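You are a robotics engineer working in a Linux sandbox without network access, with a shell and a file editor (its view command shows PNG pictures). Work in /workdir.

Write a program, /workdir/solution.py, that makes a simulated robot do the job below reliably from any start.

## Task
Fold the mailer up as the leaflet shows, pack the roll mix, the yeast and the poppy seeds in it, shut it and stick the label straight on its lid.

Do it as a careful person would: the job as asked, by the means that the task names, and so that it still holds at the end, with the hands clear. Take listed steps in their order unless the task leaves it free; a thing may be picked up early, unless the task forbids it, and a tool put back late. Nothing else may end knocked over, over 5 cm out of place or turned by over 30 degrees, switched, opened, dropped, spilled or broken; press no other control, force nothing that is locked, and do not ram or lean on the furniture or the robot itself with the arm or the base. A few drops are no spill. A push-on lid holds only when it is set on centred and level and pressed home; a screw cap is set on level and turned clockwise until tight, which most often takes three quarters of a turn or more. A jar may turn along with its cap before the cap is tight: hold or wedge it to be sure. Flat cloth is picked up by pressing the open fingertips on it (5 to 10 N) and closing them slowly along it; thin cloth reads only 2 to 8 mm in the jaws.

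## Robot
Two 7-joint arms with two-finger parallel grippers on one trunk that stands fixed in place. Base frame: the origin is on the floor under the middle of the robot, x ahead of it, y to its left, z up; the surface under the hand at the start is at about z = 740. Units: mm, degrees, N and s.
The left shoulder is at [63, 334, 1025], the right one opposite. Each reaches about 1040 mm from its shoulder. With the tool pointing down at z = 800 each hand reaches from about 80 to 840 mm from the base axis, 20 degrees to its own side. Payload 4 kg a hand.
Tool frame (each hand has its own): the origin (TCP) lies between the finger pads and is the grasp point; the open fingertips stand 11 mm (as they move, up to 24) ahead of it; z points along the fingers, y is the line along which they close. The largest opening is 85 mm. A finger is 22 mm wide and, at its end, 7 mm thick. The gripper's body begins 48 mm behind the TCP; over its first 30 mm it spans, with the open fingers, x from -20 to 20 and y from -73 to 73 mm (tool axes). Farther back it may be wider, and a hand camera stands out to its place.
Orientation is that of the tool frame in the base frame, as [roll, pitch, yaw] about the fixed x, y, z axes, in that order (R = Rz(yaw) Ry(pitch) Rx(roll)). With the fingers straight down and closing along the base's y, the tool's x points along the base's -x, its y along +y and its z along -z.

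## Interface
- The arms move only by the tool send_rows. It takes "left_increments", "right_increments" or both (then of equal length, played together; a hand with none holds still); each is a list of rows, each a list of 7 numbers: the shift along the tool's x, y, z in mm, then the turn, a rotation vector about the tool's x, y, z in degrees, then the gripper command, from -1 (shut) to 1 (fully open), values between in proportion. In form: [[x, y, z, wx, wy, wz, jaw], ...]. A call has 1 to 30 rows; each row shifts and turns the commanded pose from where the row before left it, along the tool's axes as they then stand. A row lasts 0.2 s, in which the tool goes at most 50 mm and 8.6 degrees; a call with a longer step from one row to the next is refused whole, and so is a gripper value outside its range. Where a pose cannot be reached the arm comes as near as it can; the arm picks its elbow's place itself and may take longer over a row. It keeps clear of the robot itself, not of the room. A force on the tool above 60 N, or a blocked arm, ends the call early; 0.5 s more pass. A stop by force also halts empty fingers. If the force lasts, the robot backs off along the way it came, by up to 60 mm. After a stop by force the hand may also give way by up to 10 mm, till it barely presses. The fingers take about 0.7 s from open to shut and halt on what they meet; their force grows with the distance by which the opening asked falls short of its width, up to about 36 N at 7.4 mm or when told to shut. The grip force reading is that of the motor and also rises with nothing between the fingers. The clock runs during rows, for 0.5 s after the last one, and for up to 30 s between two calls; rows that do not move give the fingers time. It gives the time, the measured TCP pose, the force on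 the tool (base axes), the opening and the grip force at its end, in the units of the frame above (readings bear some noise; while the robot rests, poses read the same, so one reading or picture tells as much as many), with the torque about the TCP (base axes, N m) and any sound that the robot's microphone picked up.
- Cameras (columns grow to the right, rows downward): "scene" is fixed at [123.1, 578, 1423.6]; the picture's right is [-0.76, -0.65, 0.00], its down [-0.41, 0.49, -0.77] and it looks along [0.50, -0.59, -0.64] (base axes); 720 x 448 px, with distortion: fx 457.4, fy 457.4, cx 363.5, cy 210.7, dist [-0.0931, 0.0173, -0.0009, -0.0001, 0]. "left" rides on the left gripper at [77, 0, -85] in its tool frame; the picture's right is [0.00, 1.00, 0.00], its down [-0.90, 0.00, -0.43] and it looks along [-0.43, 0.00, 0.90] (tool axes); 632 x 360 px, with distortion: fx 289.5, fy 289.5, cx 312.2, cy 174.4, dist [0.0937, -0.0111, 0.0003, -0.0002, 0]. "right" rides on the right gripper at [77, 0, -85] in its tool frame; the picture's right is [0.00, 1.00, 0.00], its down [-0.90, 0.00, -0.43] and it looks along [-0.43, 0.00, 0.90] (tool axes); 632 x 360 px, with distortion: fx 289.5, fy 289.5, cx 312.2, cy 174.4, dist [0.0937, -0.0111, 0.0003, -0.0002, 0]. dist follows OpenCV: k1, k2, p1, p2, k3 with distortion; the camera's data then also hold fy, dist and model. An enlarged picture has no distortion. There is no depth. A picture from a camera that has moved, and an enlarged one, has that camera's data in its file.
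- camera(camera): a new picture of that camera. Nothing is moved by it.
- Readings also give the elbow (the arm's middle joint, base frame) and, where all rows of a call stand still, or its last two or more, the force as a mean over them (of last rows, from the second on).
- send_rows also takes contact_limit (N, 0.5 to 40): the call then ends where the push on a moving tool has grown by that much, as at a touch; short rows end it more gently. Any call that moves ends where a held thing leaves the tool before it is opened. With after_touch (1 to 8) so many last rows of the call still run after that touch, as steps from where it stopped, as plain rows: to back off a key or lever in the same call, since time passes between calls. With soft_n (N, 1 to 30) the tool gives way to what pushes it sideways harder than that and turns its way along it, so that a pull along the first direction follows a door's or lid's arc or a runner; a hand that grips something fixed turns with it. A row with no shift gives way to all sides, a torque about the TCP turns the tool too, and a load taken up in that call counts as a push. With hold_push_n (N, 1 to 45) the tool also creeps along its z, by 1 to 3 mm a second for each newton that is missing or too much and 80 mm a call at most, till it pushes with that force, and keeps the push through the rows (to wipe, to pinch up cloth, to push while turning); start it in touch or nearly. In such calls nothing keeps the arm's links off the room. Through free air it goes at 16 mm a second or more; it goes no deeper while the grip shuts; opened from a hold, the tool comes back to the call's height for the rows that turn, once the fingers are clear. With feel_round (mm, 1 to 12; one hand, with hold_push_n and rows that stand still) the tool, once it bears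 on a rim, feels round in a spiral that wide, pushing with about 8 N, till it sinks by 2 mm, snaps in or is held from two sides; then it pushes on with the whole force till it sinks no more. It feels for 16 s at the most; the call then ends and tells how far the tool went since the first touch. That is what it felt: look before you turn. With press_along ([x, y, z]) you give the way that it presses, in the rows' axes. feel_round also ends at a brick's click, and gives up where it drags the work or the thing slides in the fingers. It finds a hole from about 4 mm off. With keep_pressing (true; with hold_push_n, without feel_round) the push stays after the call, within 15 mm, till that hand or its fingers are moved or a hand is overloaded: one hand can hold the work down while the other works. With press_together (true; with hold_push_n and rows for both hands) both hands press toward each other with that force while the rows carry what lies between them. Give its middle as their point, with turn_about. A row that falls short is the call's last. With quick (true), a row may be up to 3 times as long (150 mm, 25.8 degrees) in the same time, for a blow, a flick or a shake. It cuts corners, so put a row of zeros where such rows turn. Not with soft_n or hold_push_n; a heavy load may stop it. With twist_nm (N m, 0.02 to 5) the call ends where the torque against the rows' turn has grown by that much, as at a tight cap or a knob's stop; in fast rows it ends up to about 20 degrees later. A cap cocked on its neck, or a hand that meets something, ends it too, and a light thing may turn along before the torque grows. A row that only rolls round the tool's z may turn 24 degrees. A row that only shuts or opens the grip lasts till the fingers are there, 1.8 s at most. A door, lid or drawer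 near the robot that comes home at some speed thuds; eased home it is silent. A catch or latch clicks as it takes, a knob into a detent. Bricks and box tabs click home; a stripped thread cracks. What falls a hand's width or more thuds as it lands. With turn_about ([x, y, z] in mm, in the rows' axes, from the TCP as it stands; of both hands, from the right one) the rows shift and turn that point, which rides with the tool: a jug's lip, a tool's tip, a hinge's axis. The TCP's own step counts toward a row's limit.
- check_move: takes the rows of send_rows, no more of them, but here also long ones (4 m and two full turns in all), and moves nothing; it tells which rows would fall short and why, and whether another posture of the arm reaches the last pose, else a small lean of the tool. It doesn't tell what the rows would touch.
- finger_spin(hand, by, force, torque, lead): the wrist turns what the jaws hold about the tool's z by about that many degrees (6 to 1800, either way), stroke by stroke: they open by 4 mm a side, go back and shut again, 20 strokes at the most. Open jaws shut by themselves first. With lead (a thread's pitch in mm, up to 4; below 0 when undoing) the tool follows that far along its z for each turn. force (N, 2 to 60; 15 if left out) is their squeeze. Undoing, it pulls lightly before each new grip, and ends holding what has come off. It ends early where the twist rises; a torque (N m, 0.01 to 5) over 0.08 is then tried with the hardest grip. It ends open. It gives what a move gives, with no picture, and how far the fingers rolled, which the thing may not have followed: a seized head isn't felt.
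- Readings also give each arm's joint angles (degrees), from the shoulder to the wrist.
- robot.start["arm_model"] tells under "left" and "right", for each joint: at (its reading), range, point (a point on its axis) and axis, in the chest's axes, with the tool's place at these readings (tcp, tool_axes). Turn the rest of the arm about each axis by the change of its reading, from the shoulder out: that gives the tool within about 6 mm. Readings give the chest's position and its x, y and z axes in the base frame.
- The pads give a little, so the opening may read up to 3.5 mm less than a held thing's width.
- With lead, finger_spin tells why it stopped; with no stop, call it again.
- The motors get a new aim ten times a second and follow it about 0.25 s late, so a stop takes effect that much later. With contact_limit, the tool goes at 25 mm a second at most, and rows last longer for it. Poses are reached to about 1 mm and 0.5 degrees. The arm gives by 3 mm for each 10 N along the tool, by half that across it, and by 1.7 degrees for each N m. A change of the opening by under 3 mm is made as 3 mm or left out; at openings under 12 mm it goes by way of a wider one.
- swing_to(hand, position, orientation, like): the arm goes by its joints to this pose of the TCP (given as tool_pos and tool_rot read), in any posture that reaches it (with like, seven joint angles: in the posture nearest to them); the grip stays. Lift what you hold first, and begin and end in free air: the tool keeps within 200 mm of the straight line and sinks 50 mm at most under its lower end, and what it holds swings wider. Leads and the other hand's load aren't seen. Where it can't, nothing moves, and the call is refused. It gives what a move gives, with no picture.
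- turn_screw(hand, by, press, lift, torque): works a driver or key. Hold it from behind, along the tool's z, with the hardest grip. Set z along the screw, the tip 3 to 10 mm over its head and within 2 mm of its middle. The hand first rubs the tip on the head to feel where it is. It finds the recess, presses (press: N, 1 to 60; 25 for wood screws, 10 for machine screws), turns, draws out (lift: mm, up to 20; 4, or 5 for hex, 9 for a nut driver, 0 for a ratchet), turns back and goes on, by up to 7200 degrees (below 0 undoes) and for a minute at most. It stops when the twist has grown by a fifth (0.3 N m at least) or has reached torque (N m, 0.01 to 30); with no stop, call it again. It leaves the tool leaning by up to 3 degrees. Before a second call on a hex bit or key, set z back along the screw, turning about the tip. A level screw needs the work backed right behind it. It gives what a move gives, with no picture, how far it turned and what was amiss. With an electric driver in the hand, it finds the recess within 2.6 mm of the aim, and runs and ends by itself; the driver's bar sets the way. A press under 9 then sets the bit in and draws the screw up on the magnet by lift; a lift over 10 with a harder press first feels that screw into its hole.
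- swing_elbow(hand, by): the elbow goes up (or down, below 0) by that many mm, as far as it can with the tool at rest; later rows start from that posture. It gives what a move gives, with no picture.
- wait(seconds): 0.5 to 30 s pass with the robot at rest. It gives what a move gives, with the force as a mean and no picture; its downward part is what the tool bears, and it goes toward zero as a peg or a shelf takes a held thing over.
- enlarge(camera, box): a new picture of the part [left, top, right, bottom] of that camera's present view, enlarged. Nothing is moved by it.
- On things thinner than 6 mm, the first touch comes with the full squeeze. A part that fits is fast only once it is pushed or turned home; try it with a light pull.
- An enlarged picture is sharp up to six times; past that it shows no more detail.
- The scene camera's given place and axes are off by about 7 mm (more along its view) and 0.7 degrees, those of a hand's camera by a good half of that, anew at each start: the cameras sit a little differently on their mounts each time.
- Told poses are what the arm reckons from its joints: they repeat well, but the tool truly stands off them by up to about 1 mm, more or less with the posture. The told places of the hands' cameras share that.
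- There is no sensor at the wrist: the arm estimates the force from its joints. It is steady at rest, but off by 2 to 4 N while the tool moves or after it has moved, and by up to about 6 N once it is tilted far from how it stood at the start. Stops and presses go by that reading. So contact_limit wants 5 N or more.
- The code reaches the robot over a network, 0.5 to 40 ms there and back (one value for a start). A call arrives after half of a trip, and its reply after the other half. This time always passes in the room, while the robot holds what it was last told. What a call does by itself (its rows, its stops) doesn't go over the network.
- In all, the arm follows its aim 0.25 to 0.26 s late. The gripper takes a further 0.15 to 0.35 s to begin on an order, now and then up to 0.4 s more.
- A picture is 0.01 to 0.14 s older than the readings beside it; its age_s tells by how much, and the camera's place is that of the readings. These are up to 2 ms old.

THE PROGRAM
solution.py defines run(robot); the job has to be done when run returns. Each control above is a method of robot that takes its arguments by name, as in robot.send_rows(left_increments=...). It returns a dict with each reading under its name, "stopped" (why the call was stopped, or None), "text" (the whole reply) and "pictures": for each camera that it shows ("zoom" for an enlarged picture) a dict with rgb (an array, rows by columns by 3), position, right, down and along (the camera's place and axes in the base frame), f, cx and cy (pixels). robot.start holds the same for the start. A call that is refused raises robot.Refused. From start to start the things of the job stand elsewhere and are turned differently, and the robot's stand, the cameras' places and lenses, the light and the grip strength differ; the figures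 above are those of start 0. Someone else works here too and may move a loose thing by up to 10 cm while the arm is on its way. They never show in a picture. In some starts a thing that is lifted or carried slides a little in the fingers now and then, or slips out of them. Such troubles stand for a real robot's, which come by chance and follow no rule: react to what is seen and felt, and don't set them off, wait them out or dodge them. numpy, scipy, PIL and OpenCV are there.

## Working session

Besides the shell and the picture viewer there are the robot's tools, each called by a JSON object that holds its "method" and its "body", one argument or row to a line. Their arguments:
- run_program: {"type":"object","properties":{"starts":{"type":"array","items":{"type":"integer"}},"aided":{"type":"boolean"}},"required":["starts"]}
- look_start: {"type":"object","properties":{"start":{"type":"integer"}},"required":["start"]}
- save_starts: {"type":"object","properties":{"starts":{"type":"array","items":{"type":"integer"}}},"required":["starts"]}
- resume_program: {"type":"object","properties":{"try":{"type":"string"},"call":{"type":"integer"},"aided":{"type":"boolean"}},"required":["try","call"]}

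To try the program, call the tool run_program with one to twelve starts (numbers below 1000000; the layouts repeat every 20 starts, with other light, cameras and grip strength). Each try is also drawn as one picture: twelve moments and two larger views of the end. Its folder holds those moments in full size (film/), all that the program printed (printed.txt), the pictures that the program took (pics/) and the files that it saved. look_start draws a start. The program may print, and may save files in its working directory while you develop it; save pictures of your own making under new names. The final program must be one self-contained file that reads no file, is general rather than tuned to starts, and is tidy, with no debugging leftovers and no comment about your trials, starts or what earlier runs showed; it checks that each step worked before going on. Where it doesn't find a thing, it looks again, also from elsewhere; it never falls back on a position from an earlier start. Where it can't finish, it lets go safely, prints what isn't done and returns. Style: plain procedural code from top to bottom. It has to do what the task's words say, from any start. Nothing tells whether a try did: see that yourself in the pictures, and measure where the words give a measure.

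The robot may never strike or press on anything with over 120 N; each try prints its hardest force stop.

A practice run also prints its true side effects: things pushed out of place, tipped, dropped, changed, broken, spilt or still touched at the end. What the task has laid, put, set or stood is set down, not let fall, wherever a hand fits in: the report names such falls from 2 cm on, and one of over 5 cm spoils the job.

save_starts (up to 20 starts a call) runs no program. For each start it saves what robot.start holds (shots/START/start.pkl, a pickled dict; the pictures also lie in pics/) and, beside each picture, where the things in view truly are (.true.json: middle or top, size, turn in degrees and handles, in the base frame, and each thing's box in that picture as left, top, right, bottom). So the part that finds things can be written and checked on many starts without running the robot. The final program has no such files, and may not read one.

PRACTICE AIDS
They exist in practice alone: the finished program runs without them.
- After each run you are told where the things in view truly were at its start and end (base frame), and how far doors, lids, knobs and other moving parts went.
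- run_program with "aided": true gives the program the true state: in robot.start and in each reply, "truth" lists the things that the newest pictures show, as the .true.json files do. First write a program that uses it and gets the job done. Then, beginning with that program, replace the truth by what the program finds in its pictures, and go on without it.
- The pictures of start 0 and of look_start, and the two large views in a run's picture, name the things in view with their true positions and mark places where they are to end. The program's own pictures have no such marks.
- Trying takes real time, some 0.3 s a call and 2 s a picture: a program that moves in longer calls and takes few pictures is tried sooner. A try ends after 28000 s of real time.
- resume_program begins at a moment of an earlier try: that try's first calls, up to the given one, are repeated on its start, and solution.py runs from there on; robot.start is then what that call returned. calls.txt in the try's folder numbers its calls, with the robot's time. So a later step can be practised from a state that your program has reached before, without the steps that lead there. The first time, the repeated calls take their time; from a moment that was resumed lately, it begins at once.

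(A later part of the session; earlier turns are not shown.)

{"method": "run_program", "body": {
  "starts": [0,1,2,3,4,5,6,7,8,9,10,11],
  "aided": true
}}

```text
start 0: the program ran to its end; ended at 60 s after 15 calls; force stops 0; side effects: none; picture: runs/052_start0/film.png
truly, at the start (base frame, mm): mailer middle [496.0, 42.0, 741.0], turned -88.0 degrees; roll mix middle [765.0, 245.0, 756.0], turned 35.0 degrees; mailer inside top [500.0, 43.0, 743.0], turned -88.0 degrees; yeast middle [458.0, 318.0, 750.0], turned -99.0 degrees; poppy seeds middle [640.0, 270.0, 750.0], turned -116.0 degrees; label middle [695.0, -220.0, 815.0], turned -124.0 degrees; mailer right inner wall middle [504.0, -149.0, 741.0], turned to 0.0 degrees (shut 90.0, open 0.0); mailer right wall top middle [503.0, -117.0, 741.0], turned to 0.0 degrees (shut 90.0, open 0.0); mailer right outer wall middle [501.0, -85.0, 741.0], turned to -0.0 degrees (shut 90.0, open 0.0); mailer right back ear middle [588.0, -75.0, 741.0], turned to 0.0 degrees (shut 90.0, open 0.0); mailer right front ear middle [414.0, -82.0, 741.0], turned to -0.0 degrees (shut 90.0, open 0.0); mailer left inner wall middle [489.0, 234.0, 741.0], turned to 0.0 degrees (shut 90.0, open 0.0); mailer right lid wing middle [676.0, -59.0, 741.0], turned to 0.0 degrees (shut 90.0, open 0.0); label feeder middle [724.0, -239.0, 777.0], turned -124.0 degrees; mailer left wall top middle [490.0, 202.0, 741.0], turned to 0.0 degrees (shut 90.0, open 0.0); mailer back wall middle [584.0, 46.0, 741.0], turned to -0.0 degrees (shut 90.0, open 0.0)
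truly, at the end (base frame, mm): mailer middle [496.0, 42.0, 741.0], turned -88.0 degrees; roll mix middle [765.0, 245.0, 756.0], turned 35.0 degrees; mailer inside top [500.0, 43.0, 743.0], turned -88.0 degrees; yeast middle [458.0, 318.0, 750.0], turned -99.0 degrees; poppy seeds middle [640.0, 270.0, 750.0], turned -116.0 degrees; label middle [695.0, -220.0, 815.0], turned -124.0 degrees; mailer left inner wall middle [489.0, 234.0, 741.0], turned to 0.0 degrees (shut 90.0, open 0.0); mailer left wall top middle [490.0, 202.0, 741.0], turned to 0.0 degrees (shut 90.0, open 0.0); mailer right inner wall middle [504.0, -149.0, 741.0], turned to 0.0 degrees (shut 90.0, open 0.0); mailer right wall top middle [503.0, -117.0, 741.0], turned to 0.0 degrees (shut 90.0, open 0.0); mailer left outer wall middle [491.0, 170.0, 741.0], turned to -0.0 degrees (shut 90.0, open 0.0); mailer right outer wall middle [501.0, -85.0, 741.0], turned to -0.0 degrees (shut 90.0, open 0.0); mailer left back ear middle [578.0, 167.0, 741.0], turned to 0.0 degrees (shut 90.0, open 0.0); mailer left front ear middle [405.0, 160.0, 741.0], turned to -0.0 degrees (shut 90.0, open 0.0); mailer right front ear middle [414.0, -82.0, 741.0], turned to -0.0 degrees (shut 90.0, open 0.0); mailer right back ear middle [588.0, -75.0, 741.0], turned to 0.0 degrees (shut 90.0, open 0.0)
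truly, parts that move: mailer right inner wall turns from 90 (shut) to 0 (open) degrees: 0 at the start, 0 to 0 on the way, 0 at the end; mailer right wall top turns from 90 (shut) to 0 (open) degrees: 0 at the start, 0 to 0 on the way, 0 at the end; mailer right outer wall turns from 90 (shut) to 0 (open) degrees: -0 at the start, -0 to -0 on the way, -0 at the end; mailer right back ear turns from 90 (shut) to 0 (open) degrees: 0 at the start, 0 to 0 on the way, 0 at the end; mailer right front ear turns from 90 (shut) to 0 (open) degrees: -0 at the start, -0 to -0 on the way, -0 at the end; mailer left inner wall turns from 90 (shut) to 0 (open) degrees: 0 at the start, 0 to 0 on the way, 0 at the end; mailer right lid wing turns from 90 (shut) to 0 (open) degrees: 0 at the start, 0 to 0 on the way, 0 at the end; mailer left wall top turns from 90 (shut) to 0 (open) degrees: 0 at the start, 0 to 0 on the way, 0 at the end
! 2.3 None swing 1 sw 20 margin 12
0 1 2
! 18.4 None swing -1 sw 30 margin 8
0 -1 18
1 1 34
1 -1 49
2 1 54
2 -1 59
real 39 00:16:02

start 1: the program ran to its end; ended at 63 s after 15 calls; force stops 0; side effects: none; picture: runs/052_start1/film.png
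truly, at the start (base frame, mm): mailer middle [401.0, 103.0, 741.0], turned -104.0 degrees; roll mix middle [614.0, 396.0, 756.0], turned -65.0 degrees; mailer inside top [405.0, 102.0, 743.0], turned -104.0 degrees; yeast middle [407.0, 440.0, 750.0], turned -83.0 degrees; poppy seeds middle [559.0, 270.0, 750.0], turned 98.0 degrees; label middle [534.0, -235.0, 815.0], turned -78.0 degrees; mailer right back ear middle [456.0, -36.0, 741.0], turned to 0.0 degrees (shut 90.0, open 0.0); mailer right lid wing middle [546.0, -44.0, 741.0], turned to 0.0 degrees (shut 90.0, open 0.0); mailer right wall top middle [363.0, -53.0, 741.0], turned to 0.0 degrees (shut 90.0, open 0.0); mailer right outer wall middle [370.0, -21.0, 741.0], turned to -0.0 degrees (shut 90.0, open 0.0); mailer right inner wall middle [355.0, -84.0, 741.0], turned to 0.0 degrees (shut 90.0, open 0.0); label feeder middle [569.0, -227.0, 777.0], turned -78.0 degrees; mailer back wall middle [486.0, 82.0, 741.0], turned to -0.0 degrees (shut 90.0, open 0.0); mailer lid middle [570.0, 61.0, 741.0], turned to -0.0 degrees (shut 90.0, open 0.0); mailer right front ear middle [288.0, 6.0, 741.0], turned to -0.0 degrees (shut 90.0, open 0.0); mailer left inner wall middle [446.0, 289.0, 741.0], turned to 0.0 degrees (shut 90.0, open 0.0)
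truly, at the end (base frame, mm): mailer middle [401.0, 103.0, 741.0], turned -104.0 degrees; roll mix middle [614.0, 396.0, 756.0], turned -65.0 degrees; mailer inside top [405.0, 102.0, 743.0], turned -104.0 degrees; yeast middle [407.0, 440.0, 750.0], turned -83.0 degrees; poppy seeds middle [559.0, 270.0, 750.0], turned 98.0 degrees; label middle [534.0, -235.0, 815.0], turned -78.0 degrees; label feeder middle [569.0, -227.0, 777.0], turned -78.0 degrees; mailer left back ear middle [514.0, 199.0, 741.0], turned to 0.0 degrees (shut 90.0, open 0.0); mailer left wall top middle [439.0, 258.0, 741.0], turned to 0.0 degrees (shut 90.0, open 0.0); mailer left outer wall middle [431.0, 226.0, 741.0], turned to -0.0 degrees (shut 90.0, open 0.0); mailer left inner wall middle [446.0, 289.0, 741.0], turned to 0.0 degrees (shut 90.0, open 0.0); mailer left lid wing middle [597.0, 166.0, 741.0], turned to 0.0 degrees (shut 90.0, open 0.0); mailer right lid wing middle [546.0, -44.0, 741.0], turned to 0.0 degrees (shut 90.0, open 0.0); mailer right back ear middle [456.0, -36.0, 741.0], turned to 0.0 degrees (shut 90.0, open 0.0); mailer left front ear middle [345.0, 241.0, 741.0], turned to -0.0 degrees (shut 90.0, open 0.0); mailer back wall middle [486.0, 82.0, 741.0], turned to -0.0 degrees (shut 90.0, open 0.0)
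truly, parts that move: mailer right back ear turns from 90 (shut) to 0 (open) degrees: 0 at the start, 0 to 0 on the way, 0 at the end; mailer right lid wing turns from 90 (shut) to 0 (open) degrees: 0 at the start, 0 to 0 on the way, 0 at the end; mailer right wall top turns from 90 (shut) to 0 (open) degrees: 0 at the start, 0 to 0 on the way, 0 at the end; mailer right outer wall turns from 90 (shut) to 0 (open) degrees: -0 at the start, -0 to -0 on the way, -0 at the end; mailer right inner wall turns from 90 (shut) to 0 (open) degrees: 0 at the start, 0 to 0 on the way, 0 at the end; mailer back wall turns from 90 (shut) to 0 (open) degrees: -0 at the start, -0 to -0 on the way, -0 at the end; mailer lid turns from 90 (shut) to 0 (open) degrees: -0 at the start, -0 to -0 on the way, -0 at the end; mailer right front ear turns from 90 (shut) to 0 (open) degrees: -0 at the start, -0 to -0 on the way, -0 at the end
! 4.1 None swing 1 sw 20 margin 12
0 1 4
! 21.0 None swing -1 sw 30 margin 8
0 -1 21
1 1 37
1 -1 51
2 1 57
2 -1 62
real 39 00:16:32

start 2: the program ran to its end; ended at 46 s after 15 calls; force stops 0; side effects: none; picture: runs/052_start2/film.png
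truly, at the start (base frame, mm): mailer middle [369.0, -78.0, 741.0], turned -85.0 degrees; roll mix middle [643.0, 184.0, 756.0], turned 33.0 degrees; mailer inside top [373.0, -78.0, 743.0], turned -85.0 degrees; yeast middle [664.0, 74.0, 750.0], turned 73.0 degrees; poppy seeds middle [575.0, 279.0, 750.0], turned -177.0 degrees; label middle [630.0, -336.0, 815.0], turned -74.0 degrees; mailer right back ear middle [466.0, -192.0, 741.0], turned to 0.0 degrees (shut 90.0, open 0.0); mailer right lid wing middle [553.0, -172.0, 741.0], turned to 0.0 degrees (shut 90.0, open 0.0); mailer back wall middle [457.0, -71.0, 741.0], turned to -0.0 degrees (shut 90.0, open 0.0); mailer lid middle [543.0, -64.0, 741.0], turned to -0.0 degrees (shut 90.0, open 0.0); mailer right outer wall middle [380.0, -206.0, 741.0], turned to -0.0 degrees (shut 90.0, open 0.0); mailer right wall top middle [383.0, -238.0, 741.0], turned to 0.0 degrees (shut 90.0, open 0.0); mailer right inner wall middle [385.0, -269.0, 741.0], turned to 0.0 degrees (shut 90.0, open 0.0); label feeder middle [664.0, -326.0, 777.0], turned -74.0 degrees; mailer tuck flap middle [626.0, -57.0, 741.0], turned to -0.0 degrees (shut 90.0, open 0.0); mailer right front ear middle [293.0, -206.0, 741.0], turned to -0.0 degrees (shut 90.0, open 0.0)
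truly, at the end (base frame, mm): mailer middle [369.0, -78.0, 741.0], turned -85.0 degrees; roll mix middle [643.0, 184.0, 756.0], turned 33.0 degrees; mailer inside top [373.0, -78.0, 743.0], turned -85.0 degrees; yeast middle [664.0, 74.0, 750.0], turned 73.0 degrees; poppy seeds middle [575.0, 279.0, 750.0], turned -177.0 degrees; label middle [630.0, -336.0, 815.0], turned -74.0 degrees; mailer right back ear middle [466.0, -192.0, 741.0], turned to 0.0 degrees (shut 90.0, open 0.0); mailer right lid wing middle [553.0, -172.0, 741.0], turned to 0.0 degrees (shut 90.0, open 0.0); mailer back wall middle [457.0, -71.0, 741.0], turned to -0.0 degrees (shut 90.0, open 0.0); mailer right outer wall middle [380.0, -206.0, 741.0], turned to -0.0 degrees (shut 90.0, open 0.0); mailer lid middle [543.0, -64.0, 741.0], turned to -0.0 degrees (shut 90.0, open 0.0); mailer right wall top middle [383.0, -238.0, 741.0], turned to 0.0 degrees (shut 90.0, open 0.0); mailer right inner wall middle [385.0, -269.0, 741.0], turned to 0.0 degrees (shut 90.0, open 0.0); label feeder middle [664.0, -326.0, 777.0], turned -74.0 degrees; mailer tuck flap middle [626.0, -57.0, 741.0], turned to -0.0 degrees (shut 90.0, open 0.0); mailer left inner wall middle [353.0, 113.0, 741.0], turned to 0.0 degrees (shut 90.0, open 0.0)
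truly, parts that move: mailer right back ear turns from 90 (shut) to 0 (open) degrees: 0 at the start, 0 to 0 on the way, 0 at the end; mailer right lid wing turns from 90 (shut) to 0 (open) degrees: 0 at the start, 0 to 0 on the way, 0 at the end; mailer back wall turns from 90 (shut) to 0 (open) degrees: -0 at the start, -0 to -0 on the way, -0 at the end; mailer lid turns from 90 (shut) to 0 (open) degrees: -0 at the start, -0 to -0 on the way, -0 at the end; mailer right outer wall turns from 90 (shut) to 0 (open) degrees: -0 at the start, -0 to -0 on the way, -0 at the end; mailer right wall top turns from 90 (shut) to 0 (open) degrees: 0 at the start, 0 to 0 on the way, 0 at the end; mailer right inner wall turns from 90 (shut) to 0 (open) degrees: 0 at the start, 0 to 0 on the way, 0 at the end; mailer tuck flap turns from 90 (shut) to 0 (open) degrees: -0 at the start, -0 to -0 on the way, -0 at the end
! 2.0 None swing 1 sw 20 margin 12
0 1 2
! 3.9 None swing -1 sw 30 margin 8
0 -1 4
1 1 20
1 -1 34
2 1 40
2 -1 45
real 30 00:15:53

start 3: the program ran to its end; ended at 62 s after 15 calls; force stops 0; side effects: none; picture: runs/052_start3/film.png
truly, at the start (base frame, mm): mailer middle [429.0, 58.0, 741.0], turned -78.0 degrees; roll mix middle [552.0, 302.0, 756.0], turned 164.0 degrees; mailer inside top [433.0, 59.0, 743.0], turned -78.0 degrees; yeast middle [526.0, 396.0, 750.0], turned -22.0 degrees; poppy seeds middle [552.0, 485.0, 750.0], turned -125.0 degrees; label middle [650.0, -226.0, 815.0], turned -122.0 degrees; mailer right front ear middle [369.0, -78.0, 741.0], turned to -0.0 degrees (shut 90.0, open 0.0); mailer front wall middle [343.0, 40.0, 741.0], turned to 0.0 degrees (shut 90.0, open 0.0); mailer right outer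 wall middle [455.0, -67.0, 741.0], turned to -0.0 degrees (shut 90.0, open 0.0); mailer left inner wall middle [391.0, 246.0, 741.0], turned to 0.0 degrees (shut 90.0, open 0.0); mailer right wall top middle [462.0, -99.0, 741.0], turned to 0.0 degrees (shut 90.0, open 0.0); mailer right inner wall middle [468.0, -130.0, 741.0], turned to 0.0 degrees (shut 90.0, open 0.0); mailer left wall top middle [397.0, 214.0, 741.0], turned to 0.0 degrees (shut 90.0, open 0.0); mailer left back ear middle [490.0, 194.0, 741.0], turned to 0.0 degrees (shut 90.0, open 0.0); mailer right back ear middle [539.0, -43.0, 741.0], turned to 0.0 degrees (shut 90.0, open 0.0); mailer left lid wing middle [579.0, 200.0, 741.0], turned to 0.0 degrees (shut 90.0, open 0.0)
truly, at the end (base frame, mm): mailer middle [429.0, 58.0, 741.0], turned -78.0 degrees; roll mix middle [552.0, 302.0, 756.0], turned 164.0 degrees; mailer inside top [433.0, 59.0, 743.0], turned -78.0 degrees; yeast middle [526.0, 396.0, 750.0], turned -22.0 degrees; poppy seeds middle [552.0, 485.0, 750.0], turned -125.0 degrees; label middle [650.0, -226.0, 815.0], turned -122.0 degrees; mailer left back ear middle [490.0, 194.0, 741.0], turned to 0.0 degrees (shut 90.0, open 0.0); mailer right inner wall middle [468.0, -130.0, 741.0], turned to 0.0 degrees (shut 90.0, open 0.0); mailer right wall top middle [462.0, -99.0, 741.0], turned to 0.0 degrees (shut 90.0, open 0.0); mailer left lid wing middle [579.0, 200.0, 741.0], turned to 0.0 degrees (shut 90.0, open 0.0); mailer left wall top middle [397.0, 214.0, 741.0], turned to 0.0 degrees (shut 90.0, open 0.0); mailer left outer wall middle [404.0, 183.0, 741.0], turned to -0.0 degrees (shut 90.0, open 0.0); mailer left inner wall middle [391.0, 246.0, 741.0], turned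 to 0.0 degrees (shut 90.0, open 0.0); mailer right outer wall middle [455.0, -67.0, 741.0], turned to -0.0 degrees (shut 90.0, open 0.0); mailer right back ear middle [539.0, -43.0, 741.0], turned to 0.0 degrees (shut 90.0, open 0.0); label feeder middle [681.0, -244.0, 777.0], turned -122.0 degrees
truly, parts that move: mailer right front ear turns from 90 (shut) to 0 (open) degrees: -0 at the start, -0 to -0 on the way, -0 at the end; mailer front wall turns from 90 (shut) to 0 (open) degrees: 0 at the start, 0 to 0 on the way, 0 at the end; mailer right outer wall turns from 90 (shut) to 0 (open) degrees: -0 at the start, -0 to -0 on the way, -0 at the end; mailer left inner wall turns from 90 (shut) to 0 (open) degrees: 0 at the start, 0 to 0 on the way, 0 at the end; mailer right wall top turns from 90 (shut) to 0 (open) degrees: 0 at the start, 0 to 0 on the way, 0 at the end; mailer right inner wall turns from 90 (shut) to 0 (open) degrees: 0 at the start, 0 to 0 on the way, 0 at the end; mailer left wall top turns from 90 (shut) to 0 (open) degrees: 0 at the start, 0 to 0 on the way, 0 at the end; mailer left back ear turns from 90 (shut) to 0 (open) degrees: 0 at the start, 0 to 0 on the way, 0 at the end
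! 3.2 None swing 1 sw 20 margin 12
0 1 3
! 19.9 None swing -1 sw 30 margin 8
0 -1 20
1 1 36
1 -1 50
2 1 56
2 -1 61
real 37 00:16:31

start 4: the program ran to its end; ended at 62 s after 15 calls; force stops 0; side effects: none; picture: runs/052_start4/film.png
truly, at the start (base frame, mm): mailer middle [376.0, 89.0, 741.0], turned -101.0 degrees; roll mix middle [542.0, 251.0, 756.0], turned -22.0 degrees; mailer inside top [380.0, 88.0, 743.0], turned -101.0 degrees; yeast middle [374.0, 412.0, 750.0], turned 85.0 degrees; poppy seeds middle [495.0, 410.0, 750.0], turned 29.0 degrees; label middle [435.0, -354.0, 815.0], turned -78.0 degrees; mailer right outer wall middle [353.0, -36.0, 741.0], turned to -0.0 degrees (shut 90.0, open 0.0); mailer right wall top middle [347.0, -68.0, 741.0], turned to 0.0 degrees (shut 90.0, open 0.0); mailer right back ear middle [439.0, -46.0, 741.0], turned to 0.0 degrees (shut 90.0, open 0.0); mailer right front ear middle [269.0, -14.0, 741.0], turned to -0.0 degrees (shut 90.0, open 0.0); mailer back wall middle [463.0, 73.0, 741.0], turned to -0.0 degrees (shut 90.0, open 0.0); mailer right inner wall middle [341.0, -99.0, 741.0], turned to 0.0 degrees (shut 90.0, open 0.0); mailer front wall middle [290.0, 105.0, 741.0], turned to 0.0 degrees (shut 90.0, open 0.0); mailer left inner wall middle [412.0, 277.0, 741.0], turned to 0.0 degrees (shut 90.0, open 0.0); mailer right lid wing middle [529.0, -50.0, 741.0], turned to 0.0 degrees (shut 90.0, open 0.0); mailer lid middle [548.0, 57.0, 741.0], turned to -0.0 degrees (shut 90.0, open 0.0)
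truly, at the end (base frame, mm): mailer middle [376.0, 89.0, 741.0], turned -101.0 degrees; roll mix middle [542.0, 251.0, 756.0], turned -22.0 degrees; mailer inside top [380.0, 88.0, 743.0], turned -101.0 degrees; yeast middle [374.0, 412.0, 750.0], turned 85.0 degrees; poppy seeds middle [495.0, 410.0, 750.0], turned 29.0 degrees; label middle [435.0, -354.0, 815.0], turned -78.0 degrees; mailer left back ear middle [484.0, 192.0, 741.0], turned to 0.0 degrees (shut 90.0, open 0.0); label feeder middle [470.0, -346.0, 777.0], turned -78.0 degrees; mailer left wall top middle [406.0, 246.0, 741.0], turned to 0.0 degrees (shut 90.0, open 0.0); mailer left inner wall middle [412.0, 277.0, 741.0], turned to 0.0 degrees (shut 90.0, open 0.0); mailer left outer wall middle [400.0, 214.0, 741.0], turned to -0.0 degrees (shut 90.0, open 0.0); mailer left lid wing middle [569.0, 163.0, 741.0], turned to 0.0 degrees (shut 90.0, open 0.0); mailer right lid wing middle [529.0, -50.0, 741.0], turned to 0.0 degrees (shut 90.0, open 0.0); mailer right back ear middle [439.0, -46.0, 741.0], turned to 0.0 degrees (shut 90.0, open 0.0); mailer back wall middle [463.0, 73.0, 741.0], turned to -0.0 degrees (shut 90.0, open 0.0); mailer right inner wall middle [341.0, -99.0, 741.0], turned to 0.0 degrees (shut 90.0, open 0.0)
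truly, parts that move: mailer right outer wall turns from 90 (shut) to 0 (open) degrees: -0 at the start, -0 to -0 on the way, -0 at the end; mailer right wall top turns from 90 (shut) to 0 (open) degrees: 0 at the start, 0 to 0 on the way, 0 at the end; mailer right back ear turns from 90 (shut) to 0 (open) degrees: 0 at the start, 0 to 0 on the way, 0 at the end; mailer right front ear turns from 90 (shut) to 0 (open) degrees: -0 at the start, -0 to -0 on the way, -0 at the end; mailer back wall turns from 90 (shut) to 0 (open) degrees: -0 at the start, -0 to -0 on the way, -0 at the end; mailer right inner wall turns from 90 (shut) to 0 (open) degrees: 0 at the start, 0 to 0 on the way, 0 at the end; mailer front wall turns from 90 (shut) to 0 (open) degrees: 0 at the start, 0 to 0 on the way, 0 at the end; mailer left inner wall turns from 90 (shut) to 0 (open) degrees: 0 at the start, 0 to 0 on the way, 0 at the end
! 3.7 None swing 1 sw 20 margin 12
0 1 4
! 20.0 None swing -1 sw 30 margin 8
0 -1 20
1 1 36
1 -1 50
2 1 56
2 -1 61
real 39 00:16:17

start 5: the program ran to its end; ended at 62 s after 15 calls; force stops 0; side effects: none; picture: runs/052_start5/film.png
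truly, at the start (base frame, mm): mailer middle [396.0, 64.0, 741.0], turned -116.0 degrees; roll mix middle [624.0, 267.0, 756.0], turned 134.0 degrees; mailer inside top [400.0, 62.0, 743.0], turned -116.0 degrees; yeast middle [482.0, 422.0, 750.0], turned 111.0 degrees; poppy seeds middle [513.0, 330.0, 750.0], turned -60.0 degrees; label middle [473.0, -299.0, 815.0], turned -87.0 degrees; mailer back wall middle [476.0, 25.0, 741.0], turned to -0.0 degrees (shut 90.0, open 0.0); mailer right back ear middle [421.0, -83.0, 741.0], turned to 0.0 degrees (shut 90.0, open 0.0); mailer lid middle [553.0, -13.0, 741.0], turned to -0.0 degrees (shut 90.0, open 0.0); mailer right lid wing middle [507.0, -111.0, 741.0], turned to 0.0 degrees (shut 90.0, open 0.0); mailer right outer wall middle [341.0, -51.0, 741.0], turned to -0.0 degrees (shut 90.0, open 0.0); mailer right wall top middle [326.0, -80.0, 741.0], turned to 0.0 degrees (shut 90.0, open 0.0); mailer left back ear middle [528.0, 135.0, 741.0], turned to 0.0 degrees (shut 90.0, open 0.0); mailer tuck flap middle [628.0, -49.0, 741.0], turned to -0.0 degrees (shut 90.0, open 0.0); mailer right inner wall middle [312.0, -108.0, 741.0], turned to 0.0 degrees (shut 90.0, open 0.0); mailer left lid wing middle [602.0, 84.0, 741.0], turned to 0.0 degrees (shut 90.0, open 0.0)
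truly, at the end (base frame, mm): mailer middle [396.0, 64.0, 741.0], turned -116.0 degrees; roll mix middle [624.0, 267.0, 756.0], turned 134.0 degrees; mailer inside top [400.0, 62.0, 743.0], turned -116.0 degrees; yeast middle [482.0, 422.0, 750.0], turned 111.0 degrees; poppy seeds middle [513.0, 330.0, 750.0], turned -60.0 degrees; label middle [473.0, -299.0, 815.0], turned -87.0 degrees; label feeder middle [508.0, -298.0, 777.0], turned -87.0 degrees; mailer left inner wall middle [481.0, 236.0, 741.0], turned to 0.0 degrees (shut 90.0, open 0.0); mailer left wall top middle [467.0, 208.0, 741.0], turned to 0.0 degrees (shut 90.0, open 0.0); mailer right lid wing middle [507.0, -111.0, 741.0], turned to 0.0 degrees (shut 90.0, open 0.0); mailer left outer wall middle [452.0, 179.0, 741.0], turned to -0.0 degrees (shut 90.0, open 0.0); mailer left back ear middle [528.0, 135.0, 741.0], turned to 0.0 degrees (shut 90.0, open 0.0); mailer right back ear middle [421.0, -83.0, 741.0], turned to 0.0 degrees (shut 90.0, open 0.0); mailer left front ear middle [372.0, 211.0, 741.0], turned to -0.0 degrees (shut 90.0, open 0.0); mailer lid middle [553.0, -13.0, 741.0], turned to -0.0 degrees (shut 90.0, open 0.0); mailer tuck flap middle [628.0, -49.0, 741.0], turned to -0.0 degrees (shut 90.0, open 0.0)
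truly, parts that move: mailer back wall turns from 90 (shut) to 0 (open) degrees: -0 at the start, -0 to -0 on the way, -0 at the end; mailer right back ear turns from 90 (shut) to 0 (open) degrees: 0 at the start, 0 to 0 on the way, 0 at the end; mailer lid turns from 90 (shut) to 0 (open) degrees: -0 at the start, -0 to -0 on the way, -0 at the end; mailer right lid wing turns from 90 (shut) to 0 (open) degrees: 0 at the start, 0 to 0 on the way, 0 at the end; mailer right outer wall turns from 90 (shut) to 0 (open) degrees: -0 at the start, -0 to -0 on the way, -0 at the end; mailer right wall top turns from 90 (shut) to 0 (open) degrees: 0 at the start, 0 to 0 on the way, 0 at the end; mailer left back ear turns from 90 (shut) to 0 (open) degrees: 0 at the start, 0 to 0 on the way, 0 at the end; mailer tuck flap turns from 90 (shut) to 0 (open) degrees: -0 at the start, -0 to -0 on the way, -0 at the end
! 2.9 None swing 1 sw 20 margin 12
0 1 3
! 19.5 None swing -1 sw 30 margin 8
0 -1 20
1 1 35
1 -1 50
2 1 56
2 -1 61
real 38 00:16:15

start 6: the program ran to its end; ended at 62 s after 15 calls; force stops 0; side effects: none; picture: runs/052_start6/film.png
truly, at the start (base frame, mm): mailer middle [412.0, 18.0, 741.0], turned -68.0 degrees; roll mix middle [681.0, 360.0, 756.0], turned -120.0 degrees; mailer inside top [416.0, 20.0, 743.0], turned -68.0 degrees; yeast middle [492.0, 366.0, 750.0], turned 160.0 degrees; poppy seeds middle [589.0, 395.0, 750.0], turned -76.0 degrees; label middle [507.0, -283.0, 815.0], turned -106.0 degrees; mailer front wall middle [331.0, -15.0, 741.0], turned to 0.0 degrees (shut 90.0, open 0.0); mailer right front ear middle [378.0, -126.0, 741.0], turned to -0.0 degrees (shut 90.0, open 0.0); mailer right outer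 wall middle [460.0, -100.0, 741.0], turned to -0.0 degrees (shut 90.0, open 0.0); mailer right wall top middle [472.0, -130.0, 741.0], turned to 0.0 degrees (shut 90.0, open 0.0); mailer right inner wall middle [484.0, -159.0, 741.0], turned to 0.0 degrees (shut 90.0, open 0.0); mailer back wall middle [494.0, 51.0, 741.0], turned to -0.0 degrees (shut 90.0, open 0.0); mailer right back ear middle [538.0, -61.0, 741.0], turned to 0.0 degrees (shut 90.0, open 0.0); mailer left front ear middle [287.0, 98.0, 741.0], turned to -0.0 degrees (shut 90.0, open 0.0); mailer left outer wall middle [365.0, 137.0, 741.0], turned to -0.0 degrees (shut 90.0, open 0.0); mailer left lid wing middle [535.0, 185.0, 741.0], turned to 0.0 degrees (shut 90.0, open 0.0)
truly, at the end (base frame, mm): mailer middle [412.0, 18.0, 741.0], turned -68.0 degrees; roll mix middle [681.0, 360.0, 756.0], turned -120.0 degrees; mailer inside top [416.0, 20.0, 743.0], turned -68.0 degrees; yeast middle [492.0, 366.0, 750.0], turned 160.0 degrees; poppy seeds middle [589.0, 395.0, 750.0], turned -76.0 degrees; label middle [507.0, -283.0, 815.0], turned -106.0 degrees; label feeder middle [541.0, -293.0, 777.0], turned -106.0 degrees; mailer right inner wall middle [484.0, -159.0, 741.0], turned to 0.0 degrees (shut 90.0, open 0.0); mailer right wall top middle [472.0, -130.0, 741.0], turned to 0.0 degrees (shut 90.0, open 0.0); mailer left lid wing middle [535.0, 185.0, 741.0], turned to 0.0 degrees (shut 90.0, open 0.0); mailer left back ear middle [447.0, 163.0, 741.0], turned to 0.0 degrees (shut 90.0, open 0.0); mailer right outer wall middle [460.0, -100.0, 741.0], turned to -0.0 degrees (shut 90.0, open 0.0); mailer right back ear middle [538.0, -61.0, 741.0], turned to 0.0 degrees (shut 90.0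, open 0.0); mailer right front ear middle [378.0, -126.0, 741.0], turned to -0.0 degrees (shut 90.0, open 0.0); mailer left wall top middle [352.0, 167.0, 741.0], turned to 0.0 degrees (shut 90.0, open 0.0); mailer left inner wall middle [340.0, 196.0, 741.0], turned to 0.0 degrees (shut 90.0, open 0.0)
truly, parts that move: mailer front wall turns from 90 (shut) to 0 (open) degrees: 0 at the start, 0 to 0 on the way, 0 at the end; mailer right front ear turns from 90 (shut) to 0 (open) degrees: -0 at the start, -0 to -0 on the way, -0 at the end; mailer right outer wall turns from 90 (shut) to 0 (open) degrees: -0 at the start, -0 to -0 on the way, -0 at the end; mailer right wall top turns from 90 (shut) to 0 (open) degrees: 0 at the start, 0 to 0 on the way, 0 at the end; mailer right inner wall turns from 90 (shut) to 0 (open) degrees: 0 at the start, 0 to 0 on the way, 0 at the end; mailer back wall turns from 90 (shut) to 0 (open) degrees: -0 at the start, -0 to -0 on the way, -0 at the end; mailer right back ear turns from 90 (shut) to 0 (open) degrees: 0 at the start, 0 to 0 on the way, 0 at the end; mailer left front ear turns from 90 (shut) to 0 (open) degrees: -0 at the start, -0 to -0 on the way, -0 at the end
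! 3.0 None swing 1 sw 20 margin 12
0 1 3
! 20.0 None swing -1 sw 30 margin 8
0 -1 20
1 1 36
1 -1 50
2 1 56
2 -1 61
real 39 00:16:02

start 7: the program ran to its end; ended at 46 s after 15 calls; force stops 0; side effects: none; picture: runs/052_start7/film.png
truly, at the start (base frame, mm): mailer middle [509.0, -124.0, 741.0], turned -95.0 degrees; roll mix middle [707.0, 158.0, 756.0], turned 92.0 degrees; mailer inside top [513.0, -124.0, 743.0], turned -95.0 degrees; yeast middle [423.0, 126.0, 750.0], turned -47.0 degrees; poppy seeds middle [525.0, 281.0, 750.0], turned 145.0 degrees; label middle [567.0, -449.0, 815.0], turned -55.0 degrees; mailer right outer wall middle [497.0, -251.0, 741.0], turned to -0.0 degrees (shut 90.0, open 0.0); mailer right wall top middle [494.0, -283.0, 741.0], turned to 0.0 degrees (shut 90.0, open 0.0); mailer right inner wall middle [491.0, -314.0, 741.0], turned to 0.0 degrees (shut 90.0, open 0.0); mailer right front ear middle [411.0, -236.0, 741.0], turned to -0.0 degrees (shut 90.0, open 0.0); mailer right back ear middle [584.0, -252.0, 741.0], turned to 0.0 degrees (shut 90.0, open 0.0); mailer front wall middle [421.0, -115.0, 741.0], turned to 0.0 degrees (shut 90.0, open 0.0); mailer back wall middle [597.0, -132.0, 741.0], turned to -0.0 degrees (shut 90.0, open 0.0); label feeder middle [596.0, -429.0, 777.0], turned -55.0 degrees; mailer right lid wing middle [674.0, -248.0, 741.0], turned to 0.0 degrees (shut 90.0, open 0.0); mailer left inner wall middle [527.0, 67.0, 741.0], turned to 0.0 degrees (shut 90.0, open 0.0)
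truly, at the end (base frame, mm): mailer middle [509.0, -124.0, 741.0], turned -95.0 degrees; roll mix middle [707.0, 158.0, 756.0], turned 92.0 degrees; mailer inside top [513.0, -124.0, 743.0], turned -95.0 degrees; yeast middle [423.0, 126.0, 750.0], turned -47.0 degrees; poppy seeds middle [525.0, 281.0, 750.0], turned 145.0 degrees; label middle [567.0, -449.0, 815.0], turned -55.0 degrees; mailer right outer wall middle [497.0, -251.0, 741.0], turned to -0.0 degrees (shut 90.0, open 0.0); mailer front wall middle [421.0, -115.0, 741.0], turned to 0.0 degrees (shut 90.0, open 0.0); mailer right front ear middle [411.0, -236.0, 741.0], turned to -0.0 degrees (shut 90.0, open 0.0); mailer back wall middle [597.0, -132.0, 741.0], turned to -0.0 degrees (shut 90.0, open 0.0); mailer right wall top middle [494.0, -283.0, 741.0], turned to 0.0 degrees (shut 90.0, open 0.0); mailer right back ear middle [584.0, -252.0, 741.0], turned to 0.0 degrees (shut 90.0, open 0.0); mailer right inner wall middle [491.0, -314.0, 741.0], turned to 0.0 degrees (shut 90.0, open 0.0); mailer left inner wall middle [527.0, 67.0, 741.0], turned to 0.0 degrees (shut 90.0, open 0.0); mailer left outer wall middle [521.0, 3.0, 741.0], turned to -0.0 degrees (shut 90.0, open 0.0); mailer left front ear middle [434.0, 5.0, 741.0], turned to -0.0 degrees (shut 90.0, open 0.0)
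truly, parts that move: mailer right outer wall turns from 90 (shut) to 0 (open) degrees: -0 at the start, -0 to -0 on the way, -0 at the end; mailer right wall top turns from 90 (shut) to 0 (open) degrees: 0 at the start, 0 to 0 on the way, 0 at the end; mailer right inner wall turns from 90 (shut) to 0 (open) degrees: 0 at the start, 0 to 0 on the way, 0 at the end; mailer right front ear turns from 90 (shut) to 0 (open) degrees: -0 at the start, -0 to -0 on the way, -0 at the end; mailer right back ear turns from 90 (shut) to 0 (open) degrees: 0 at the start, 0 to 0 on the way, 0 at the end; mailer front wall turns from 90 (shut) to 0 (open) degrees: 0 at the start, 0 to 0 on the way, 0 at the end; mailer back wall turns from 90 (shut) to 0 (open) degrees: -0 at the start, -0 to -0 on the way, -0 at the end; mailer right lid wing turns from 90 (shut) to 0 (open) degrees: 0 at the start, 0 to 0 on the way, 0 at the end
! 1.9 None swing 1 sw 20 margin 12
0 1 2
! 4.1 None swing -1 sw 30 margin 8
0 -1 4
1 1 20
1 -1 34
2 1 40
2 -1 45
real 30 00:16:08

start 8: the program ran to its end; ended at 51 s after 15 calls; force stops 0; side effects: none; picture: runs/052_start8/film.png
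truly, at the start (base frame, mm): mailer middle [541.0, 52.0, 741.0], turned 141.0 degrees; roll mix middle [550.0, 260.0, 756.0], turned -107.0 degrees; mailer inside top [539.0, 49.0, 743.0], turned 141.0 degrees; yeast middle [423.0, 306.0, 750.0], turned 62.0 degrees; poppy seeds middle [513.0, 451.0, 750.0], turned -94.0 degrees; label middle [474.0, -325.0, 815.0], turned -91.0 degrees; mailer lid middle [433.0, -84.0, 741.0], turned to -0.0 degrees (shut 90.0, open 0.0); mailer tuck flap middle [381.0, -149.0, 741.0], turned to -0.0 degrees (shut 90.0, open 0.0); mailer left lid wing middle [516.0, -153.0, 741.0], turned to 0.0 degrees (shut 90.0, open 0.0); mailer back wall middle [486.0, -17.0, 741.0], turned to -0.0 degrees (shut 90.0, open 0.0); mailer right lid wing middle [347.0, -18.0, 741.0], turned to 0.0 degrees (shut 90.0, open 0.0); mailer left back ear middle [582.0, -91.0, 741.0], turned to 0.0 degrees (shut 90.0, open 0.0); label feeder middle [509.0, -326.0, 777.0], turned -91.0 degrees; mailer right front ear middle [501.0, 195.0, 741.0], turned to -0.0 degrees (shut 90.0, open 0.0); mailer right back ear middle [393.0, 60.0, 741.0], turned to 0.0 degrees (shut 90.0, open 0.0); mailer right inner wall middle [392.0, 172.0, 741.0], turned to 0.0 degrees (shut 90.0, open 0.0)
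truly, at the end (base frame, mm): mailer middle [541.0, 52.0, 741.0], turned 141.0 degrees; roll mix middle [550.0, 260.0, 756.0], turned -107.0 degrees; mailer inside top [539.0, 49.0, 743.0], turned 141.0 degrees; yeast middle [423.0, 306.0, 750.0], turned 62.0 degrees; poppy seeds middle [513.0, 451.0, 750.0], turned -94.0 degrees; label middle [474.0, -325.0, 815.0], turned -91.0 degrees; label feeder middle [509.0, -326.0, 777.0], turned -91.0 degrees; mailer left lid wing middle [516.0, -153.0, 741.0], turned to 0.0 degrees (shut 90.0, open 0.0); mailer right front ear middle [501.0, 195.0, 741.0], turned to -0.0 degrees (shut 90.0, open 0.0); mailer lid middle [433.0, -84.0, 741.0], turned to -0.0 degrees (shut 90.0, open 0.0); mailer right wall top middle [416.0, 152.0, 741.0], turned to 0.0 degrees (shut 90.0, open 0.0); mailer right outer wall middle [442.0, 132.0, 741.0], turned to -0.0 degrees (shut 90.0, open 0.0); mailer tuck flap middle [381.0, -149.0, 741.0], turned to -0.0 degrees (shut 90.0, open 0.0); mailer right inner wall middle [392.0, 172.0, 741.0], turned to 0.0 degrees (shut 90.0, open 0.0); mailer left back ear middle [582.0, -91.0, 741.0], turned to 0.0 degrees (shut 90.0, open 0.0); mailer front wall middle [596.0, 121.0, 741.0], turned to 0.0 degrees (shut 90.0, open 0.0)
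truly, parts that move: mailer lid turns from 90 (shut) to 0 (open) degrees: -0 at the start, -0 to -0 on the way, -0 at the end; mailer tuck flap turns from 90 (shut) to 0 (open) degrees: -0 at the start, -0 to -0 on the way, -0 at the end; mailer left lid wing turns from 90 (shut) to 0 (open) degrees: 0 at the start, 0 to 0 on the way, 0 at the end; mailer back wall turns from 90 (shut) to 0 (open) degrees: -0 at the start, -0 to -0 on the way, -0 at the end; mailer right lid wing turns from 90 (shut) to 0 (open) degrees: 0 at the start, 0 to 0 on the way, 0 at the end; mailer left back ear turns from 90 (shut) to 0 (open) degrees: 0 at the start, 0 to 0 on the way, 0 at the end; mailer right front ear turns from 90 (shut) to 0 (open) degrees: -0 at the start, -0 to -0 on the way, -0 at the end; mailer right back ear turns from 90 (shut) to 0 (open) degrees: 0 at the start, 0 to 0 on the way, 0 at the end
! 2.0 None swing 1 sw 20 margin 12
0 1 2
! 9.3 None swing -1 sw 30 margin 8
0 -1 9
1 1 25
1 -1 40
2 1 45
2 -1 50
real 33 00:16:11

start 9: the program ran to its end; ended at 46 s after 15 calls; force stops 0; side effects: none; picture: runs/052_start9/film.png
truly, at the start (base frame, mm): mailer middle [370.0, 5.0, 741.0], turned -107.0 degrees; roll mix middle [694.0, 278.0, 756.0], turned 95.0 degrees; mailer inside top [374.0, 4.0, 743.0], turned -107.0 degrees; yeast middle [493.0, 349.0, 750.0], turned 39.0 degrees; poppy seeds middle [566.0, 160.0, 750.0], turned 180.0 degrees; label middle [443.0, -317.0, 815.0], turned -74.0 degrees; mailer right lid wing middle [505.0, -151.0, 741.0], turned to 0.0 degrees (shut 90.0, open 0.0); mailer lid middle [536.0, -47.0, 741.0], turned to -0.0 degrees (shut 90.0, open 0.0); mailer tuck flap middle [615.0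, -72.0, 741.0], turned to -0.0 degrees (shut 90.0, open 0.0); mailer left inner wall middle [428.0, 188.0, 741.0], turned to 0.0 degrees (shut 90.0, open 0.0); mailer right back ear middle [416.0, -136.0, 741.0], turned to 0.0 degrees (shut 90.0, open 0.0); label feeder middle [478.0, -307.0, 777.0], turned -74.0 degrees; mailer back wall middle [454.0, -21.0, 741.0], turned to -0.0 degrees (shut 90.0, open 0.0); mailer left wall top middle [418.0, 158.0, 741.0], turned to 0.0 degrees (shut 90.0, open 0.0); mailer left outer wall middle [408.0, 127.0, 741.0], turned to -0.0 degrees (shut 90.0, open 0.0); mailer left lid wing middle [570.0, 56.0, 741.0], turned to 0.0 degrees (shut 90.0, open 0.0)
truly, at the end (base frame, mm): mailer middle [370.0, 5.0, 741.0], turned -107.0 degrees; roll mix middle [694.0, 278.0, 756.0], turned 95.0 degrees; mailer inside top [374.0, 4.0, 743.0], turned -107.0 degrees; yeast middle [493.0, 349.0, 750.0], turned 39.0 degrees; poppy seeds middle [566.0, 160.0, 750.0], turned 180.0 degrees; label middle [443.0, -317.0, 815.0], turned -74.0 degrees; label feeder middle [478.0, -307.0, 777.0], turned -74.0 degrees; mailer right lid wing middle [505.0, -151.0, 741.0], turned to 0.0 degrees (shut 90.0, open 0.0); mailer left inner wall middle [428.0, 188.0, 741.0], turned to 0.0 degrees (shut 90.0, open 0.0); mailer right back ear middle [416.0, -136.0, 741.0], turned to 0.0 degrees (shut 90.0, open 0.0); mailer left wall top middle [418.0, 158.0, 741.0], turned to 0.0 degrees (shut 90.0, open 0.0); mailer left outer wall middle [408.0, 127.0, 741.0], turned to -0.0 degrees (shut 90.0, open 0.0); mailer lid middle [536.0, -47.0, 741.0], turned to -0.0 degrees (shut 90.0, open 0.0); mailer left back ear middle [489.0, 95.0, 741.0], turned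 to 0.0 degrees (shut 90.0, open 0.0); mailer back wall middle [454.0, -21.0, 741.0], turned to -0.0 degrees (shut 90.0, open 0.0); mailer tuck flap middle [615.0, -72.0, 741.0], turned to -0.0 degrees (shut 90.0, open 0.0)
truly, parts that move: mailer right lid wing turns from 90 (shut) to 0 (open) degrees: 0 at the start, 0 to 0 on the way, 0 at the end; mailer lid turns from 90 (shut) to 0 (open) degrees: -0 at the start, -0 to -0 on the way, -0 at the end; mailer tuck flap turns from 90 (shut) to 0 (open) degrees: -0 at the start, -0 to -0 on the way, -0 at the end; mailer left inner wall turns from 90 (shut) to 0 (open) degrees: 0 at the start, 0 to 0 on the way, 0 at the end; mailer right back ear turns from 90 (shut) to 0 (open) degrees: 0 at the start, 0 to 0 on the way, 0 at the end; mailer back wall turns from 90 (shut) to 0 (open) degrees: -0 at the start, -0 to -0 on the way, -0 at the end; mailer left wall top turns from 90 (shut) to 0 (open) degrees: 0 at the start, 0 to 0 on the way, 0 at the end; mailer left outer wall turns from 90 (shut) to 0 (open) degrees: -0 at the start, -0 to -0 on the way, -0 at the end
! 1.9 None swing 1 sw 20 margin 12
0 1 2
! 4.0 None swing -1 sw 30 margin 8
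0 -1 4
1 1 20
1 -1 34
2 1 40
2 -1 45
real 29 00:16:19

start 10: the program ran to its end; ended at 46 s after 15 calls; force stops 0; side effects: none; picture: runs/052_start10/film.png
truly, at the start (base frame, mm): mailer middle [358.0, -98.0, 741.0], turned -71.0 degrees; roll mix middle [605.0, 128.0, 756.0], turned 175.0 degrees; mailer inside top [362.0, -96.0, 743.0], turned -71.0 degrees; yeast middle [352.0, 286.0, 750.0], turned 120.0 degrees; poppy seeds middle [405.0, 187.0, 750.0], turned -3.0 degrees; label middle [549.0, -366.0, 815.0], turned -73.0 degrees; mailer left lid wing middle [489.0, 62.0, 741.0], turned to 0.0 degrees (shut 90.0, open 0.0); mailer left back ear middle [401.0, 45.0, 741.0], turned to 0.0 degrees (shut 90.0, open 0.0); mailer tuck flap middle [602.0, -14.0, 741.0], turned to -0.0 degrees (shut 90.0, open 0.0); mailer right back ear middle [479.0, -184.0, 741.0], turned to 0.0 degrees (shut 90.0, open 0.0); mailer lid middle [523.0, -41.0, 741.0], turned to -0.0 degrees (shut 90.0, open 0.0); mailer right outer wall middle [399.0, -218.0, 741.0], turned to -0.0 degrees (shut 90.0, open 0.0); mailer back wall middle [442.0, -69.0, 741.0], turned to -0.0 degrees (shut 90.0, open 0.0); mailer right wall top middle [410.0, -249.0, 741.0], turned to 0.0 degrees (shut 90.0, open 0.0); mailer right lid wing middle [559.0, -143.0, 741.0], turned to 0.0 degrees (shut 90.0, open 0.0); mailer left inner wall middle [296.0, 84.0, 741.0], turned to 0.0 degrees (shut 90.0, open 0.0)
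truly, at the end (base frame, mm): mailer middle [358.0, -98.0, 741.0], turned -71.0 degrees; roll mix middle [605.0, 128.0, 756.0], turned 175.0 degrees; mailer inside top [362.0, -96.0, 743.0], turned -71.0 degrees; yeast middle [352.0, 286.0, 750.0], turned 120.0 degrees; poppy seeds middle [405.0, 187.0, 750.0], turned -3.0 degrees; label middle [549.0, -366.0, 815.0], turned -73.0 degrees; mailer right back ear middle [479.0, -184.0, 741.0], turned to 0.0 degrees (shut 90.0, open 0.0); mailer right lid wing middle [559.0, -143.0, 741.0], turned to 0.0 degrees (shut 90.0, open 0.0); mailer right outer wall middle [399.0, -218.0, 741.0], turned to -0.0 degrees (shut 90.0, open 0.0); mailer back wall middle [442.0, -69.0, 741.0], turned to -0.0 degrees (shut 90.0, open 0.0); mailer right wall top middle [410.0, -249.0, 741.0], turned to 0.0 degrees (shut 90.0, open 0.0); mailer right inner wall middle [420.0, -279.0, 741.0], turned to 0.0 degrees (shut 90.0, open 0.0); mailer lid middle [523.0, -41.0, 741.0], turned to -0.0 degrees (shut 90.0, open 0.0); label feeder middle [583.0, -355.0, 777.0], turned -73.0 degrees; mailer left lid wing middle [489.0, 62.0, 741.0], turned to 0.0 degrees (shut 90.0, open 0.0); mailer right front ear middle [315.0, -240.0, 741.0], turned to -0.0 degrees (shut 90.0, open 0.0)
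truly, parts that move: mailer left lid wing turns from 90 (shut) to 0 (open) degrees: 0 at the start, 0 to 0 on the way, 0 at the end; mailer left back ear turns from 90 (shut) to 0 (open) degrees: 0 at the start, 0 to 0 on the way, 0 at the end; mailer tuck flap turns from 90 (shut) to 0 (open) degrees: -0 at the start, -0 to -0 on the way, -0 at the end; mailer right back ear turns from 90 (shut) to 0 (open) degrees: 0 at the start, 0 to 0 on the way, 0 at the end; mailer lid turns from 90 (shut) to 0 (open) degrees: -0 at the start, -0 to -0 on the way, -0 at the end; mailer right outer wall turns from 90 (shut) to 0 (open) degrees: -0 at the start, -0 to -0 on the way, -0 at the end; mailer back wall turns from 90 (shut) to 0 (open) degrees: -0 at the start, -0 to -0 on the way, -0 at the end; mailer right wall top turns from 90 (shut) to 0 (open) degrees: 0 at the start, 0 to 0 on the way, 0 at the end
! 2.1 None swing 1 sw 20 margin 12
0 1 2
! 4.3 None swing -1 sw 30 margin 8
0 -1 4
1 1 20
1 -1 35
2 1 41
2 -1 45
real 30 00:15:53

start 11: the program ran to its end; ended at 61 s after 15 calls; force stops 0; side effects: none; picture: runs/052_start11/film.png
truly, at the start (base frame, mm): mailer middle [477.0, 66.0, 741.0], turned -103.0 degrees; roll mix middle [711.0, 310.0, 756.0], turned -15.0 degrees; mailer inside top [481.0, 65.0, 743.0], turned -103.0 degrees; yeast middle [497.0, 369.0, 750.0], turned 64.0 degrees; poppy seeds middle [617.0, 422.0, 750.0], turned 48.0 degrees; label middle [511.0, -204.0, 815.0], turned -94.0 degrees; mailer right front ear middle [365.0, -32.0, 741.0], turned to -0.0 degrees (shut 90.0, open 0.0); mailer right outer wall middle [448.0, -58.0, 741.0], turned to -0.0 degrees (shut 90.0, open 0.0); mailer right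 wall top middle [441.0, -90.0, 741.0], turned to 0.0 degrees (shut 90.0, open 0.0); mailer right inner wall middle [433.0, -121.0, 741.0], turned to 0.0 degrees (shut 90.0, open 0.0); mailer front wall middle [392.0, 86.0, 741.0], turned to 0.0 degrees (shut 90.0, open 0.0); mailer right back ear middle [534.0, -72.0, 741.0], turned to 0.0 degrees (shut 90.0, open 0.0); label feeder middle [546.0, -206.0, 777.0], turned -94.0 degrees; mailer back wall middle [563.0, 45.0, 741.0], turned to -0.0 degrees (shut 90.0, open 0.0); mailer right lid wing middle [623.0, -80.0, 741.0], turned to 0.0 degrees (shut 90.0, open 0.0); mailer left front ear middle [421.0, 203.0, 741.0], turned to -0.0 degrees (shut 90.0, open 0.0)
truly, at the end (base frame, mm): mailer middle [477.0, 66.0, 741.0], turned -103.0 degrees; mailer inside top [481.0, 65.0, 743.0], turned -103.0 degrees; yeast middle [497.0, 369.0, 750.0], turned 64.0 degrees; poppy seeds middle [617.0, 422.0, 750.0], turned 48.0 degrees; label middle [511.0, -204.0, 815.0], turned -94.0 degrees; label feeder middle [546.0, -206.0, 777.0], turned -94.0 degrees; mailer left wall top middle [514.0, 221.0, 741.0], turned to 0.0 degrees (shut 90.0, open 0.0); mailer left inner wall middle [521.0, 252.0, 741.0], turned to 0.0 degrees (shut 90.0, open 0.0); mailer left outer wall middle [506.0, 190.0, 741.0], turned to -0.0 degrees (shut 90.0, open 0.0); mailer right inner wall middle [433.0, -121.0, 741.0], turned to 0.0 degrees (shut 90.0, open 0.0); mailer left front ear middle [421.0, 203.0, 741.0], turned to -0.0 degrees (shut 90.0, open 0.0); mailer right wall top middle [441.0, -90.0, 741.0], turned to 0.0 degrees (shut 90.0, open 0.0); mailer right back ear middle [534.0, -72.0, 741.0], turned to 0.0 degrees (shut 90.0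, open 0.0); mailer left back ear middle [589.0, 164.0, 741.0], turned to 0.0 degrees (shut 90.0, open 0.0); mailer right outer wall middle [448.0, -58.0, 741.0], turned to -0.0 degrees (shut 90.0, open 0.0); mailer right lid wing middle [623.0, -80.0, 741.0], turned to 0.0 degrees (shut 90.0, open 0.0)
truly, parts that move: mailer right front ear turns from 90 (shut) to 0 (open) degrees: -0 at the start, -0 to -0 on the way, -0 at the end; mailer right outer wall turns from 90 (shut) to 0 (open) degrees: -0 at the start, -0 to -0 on the way, -0 at the end; mailer right wall top turns from 90 (shut) to 0 (open) degrees: 0 at the start, 0 to 0 on the way, 0 at the end; mailer right inner wall turns from 90 (shut) to 0 (open) degrees: 0 at the start, 0 to 0 on the way, 0 at the end; mailer front wall turns from 90 (shut) to 0 (open) degrees: 0 at the start, 0 to 0 on the way, 0 at the end; mailer right back ear turns from 90 (shut) to 0 (open) degrees: 0 at the start, 0 to 0 on the way, 0 at the end; mailer back wall turns from 90 (shut) to 0 (open) degrees: -0 at the start, -0 to -0 on the way, -0 at the end; mailer right lid wing turns from 90 (shut) to 0 (open) degrees: 0 at the start, 0 to 0 on the way, 0 at the end
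! 3.1 None swing 1 sw 20 margin 12
0 1 3
! 19.4 None swing -1 sw 30 margin 8
0 -1 19
1 1 35
1 -1 50
2 1 56
2 -1 60
real 37 00:16:31
```

```bash
cd /workdir; tail -qn1 runs/05[2-9]*/printed.txt runs/06*/printed.txt
```

```text
real 39 00:16:02
real 39 00:16:32
real 30 00:15:53
real 37 00:16:31
real 30 00:15:53
real 37 00:16:31
real 39 00:16:17
real 38 00:16:15
real 39 00:16:02
real 30 00:16:08
real 33 00:16:11
real 29 00:16:19tail: cannot open 'runs/06*/printed.txt' for reading: No such file or directory
```

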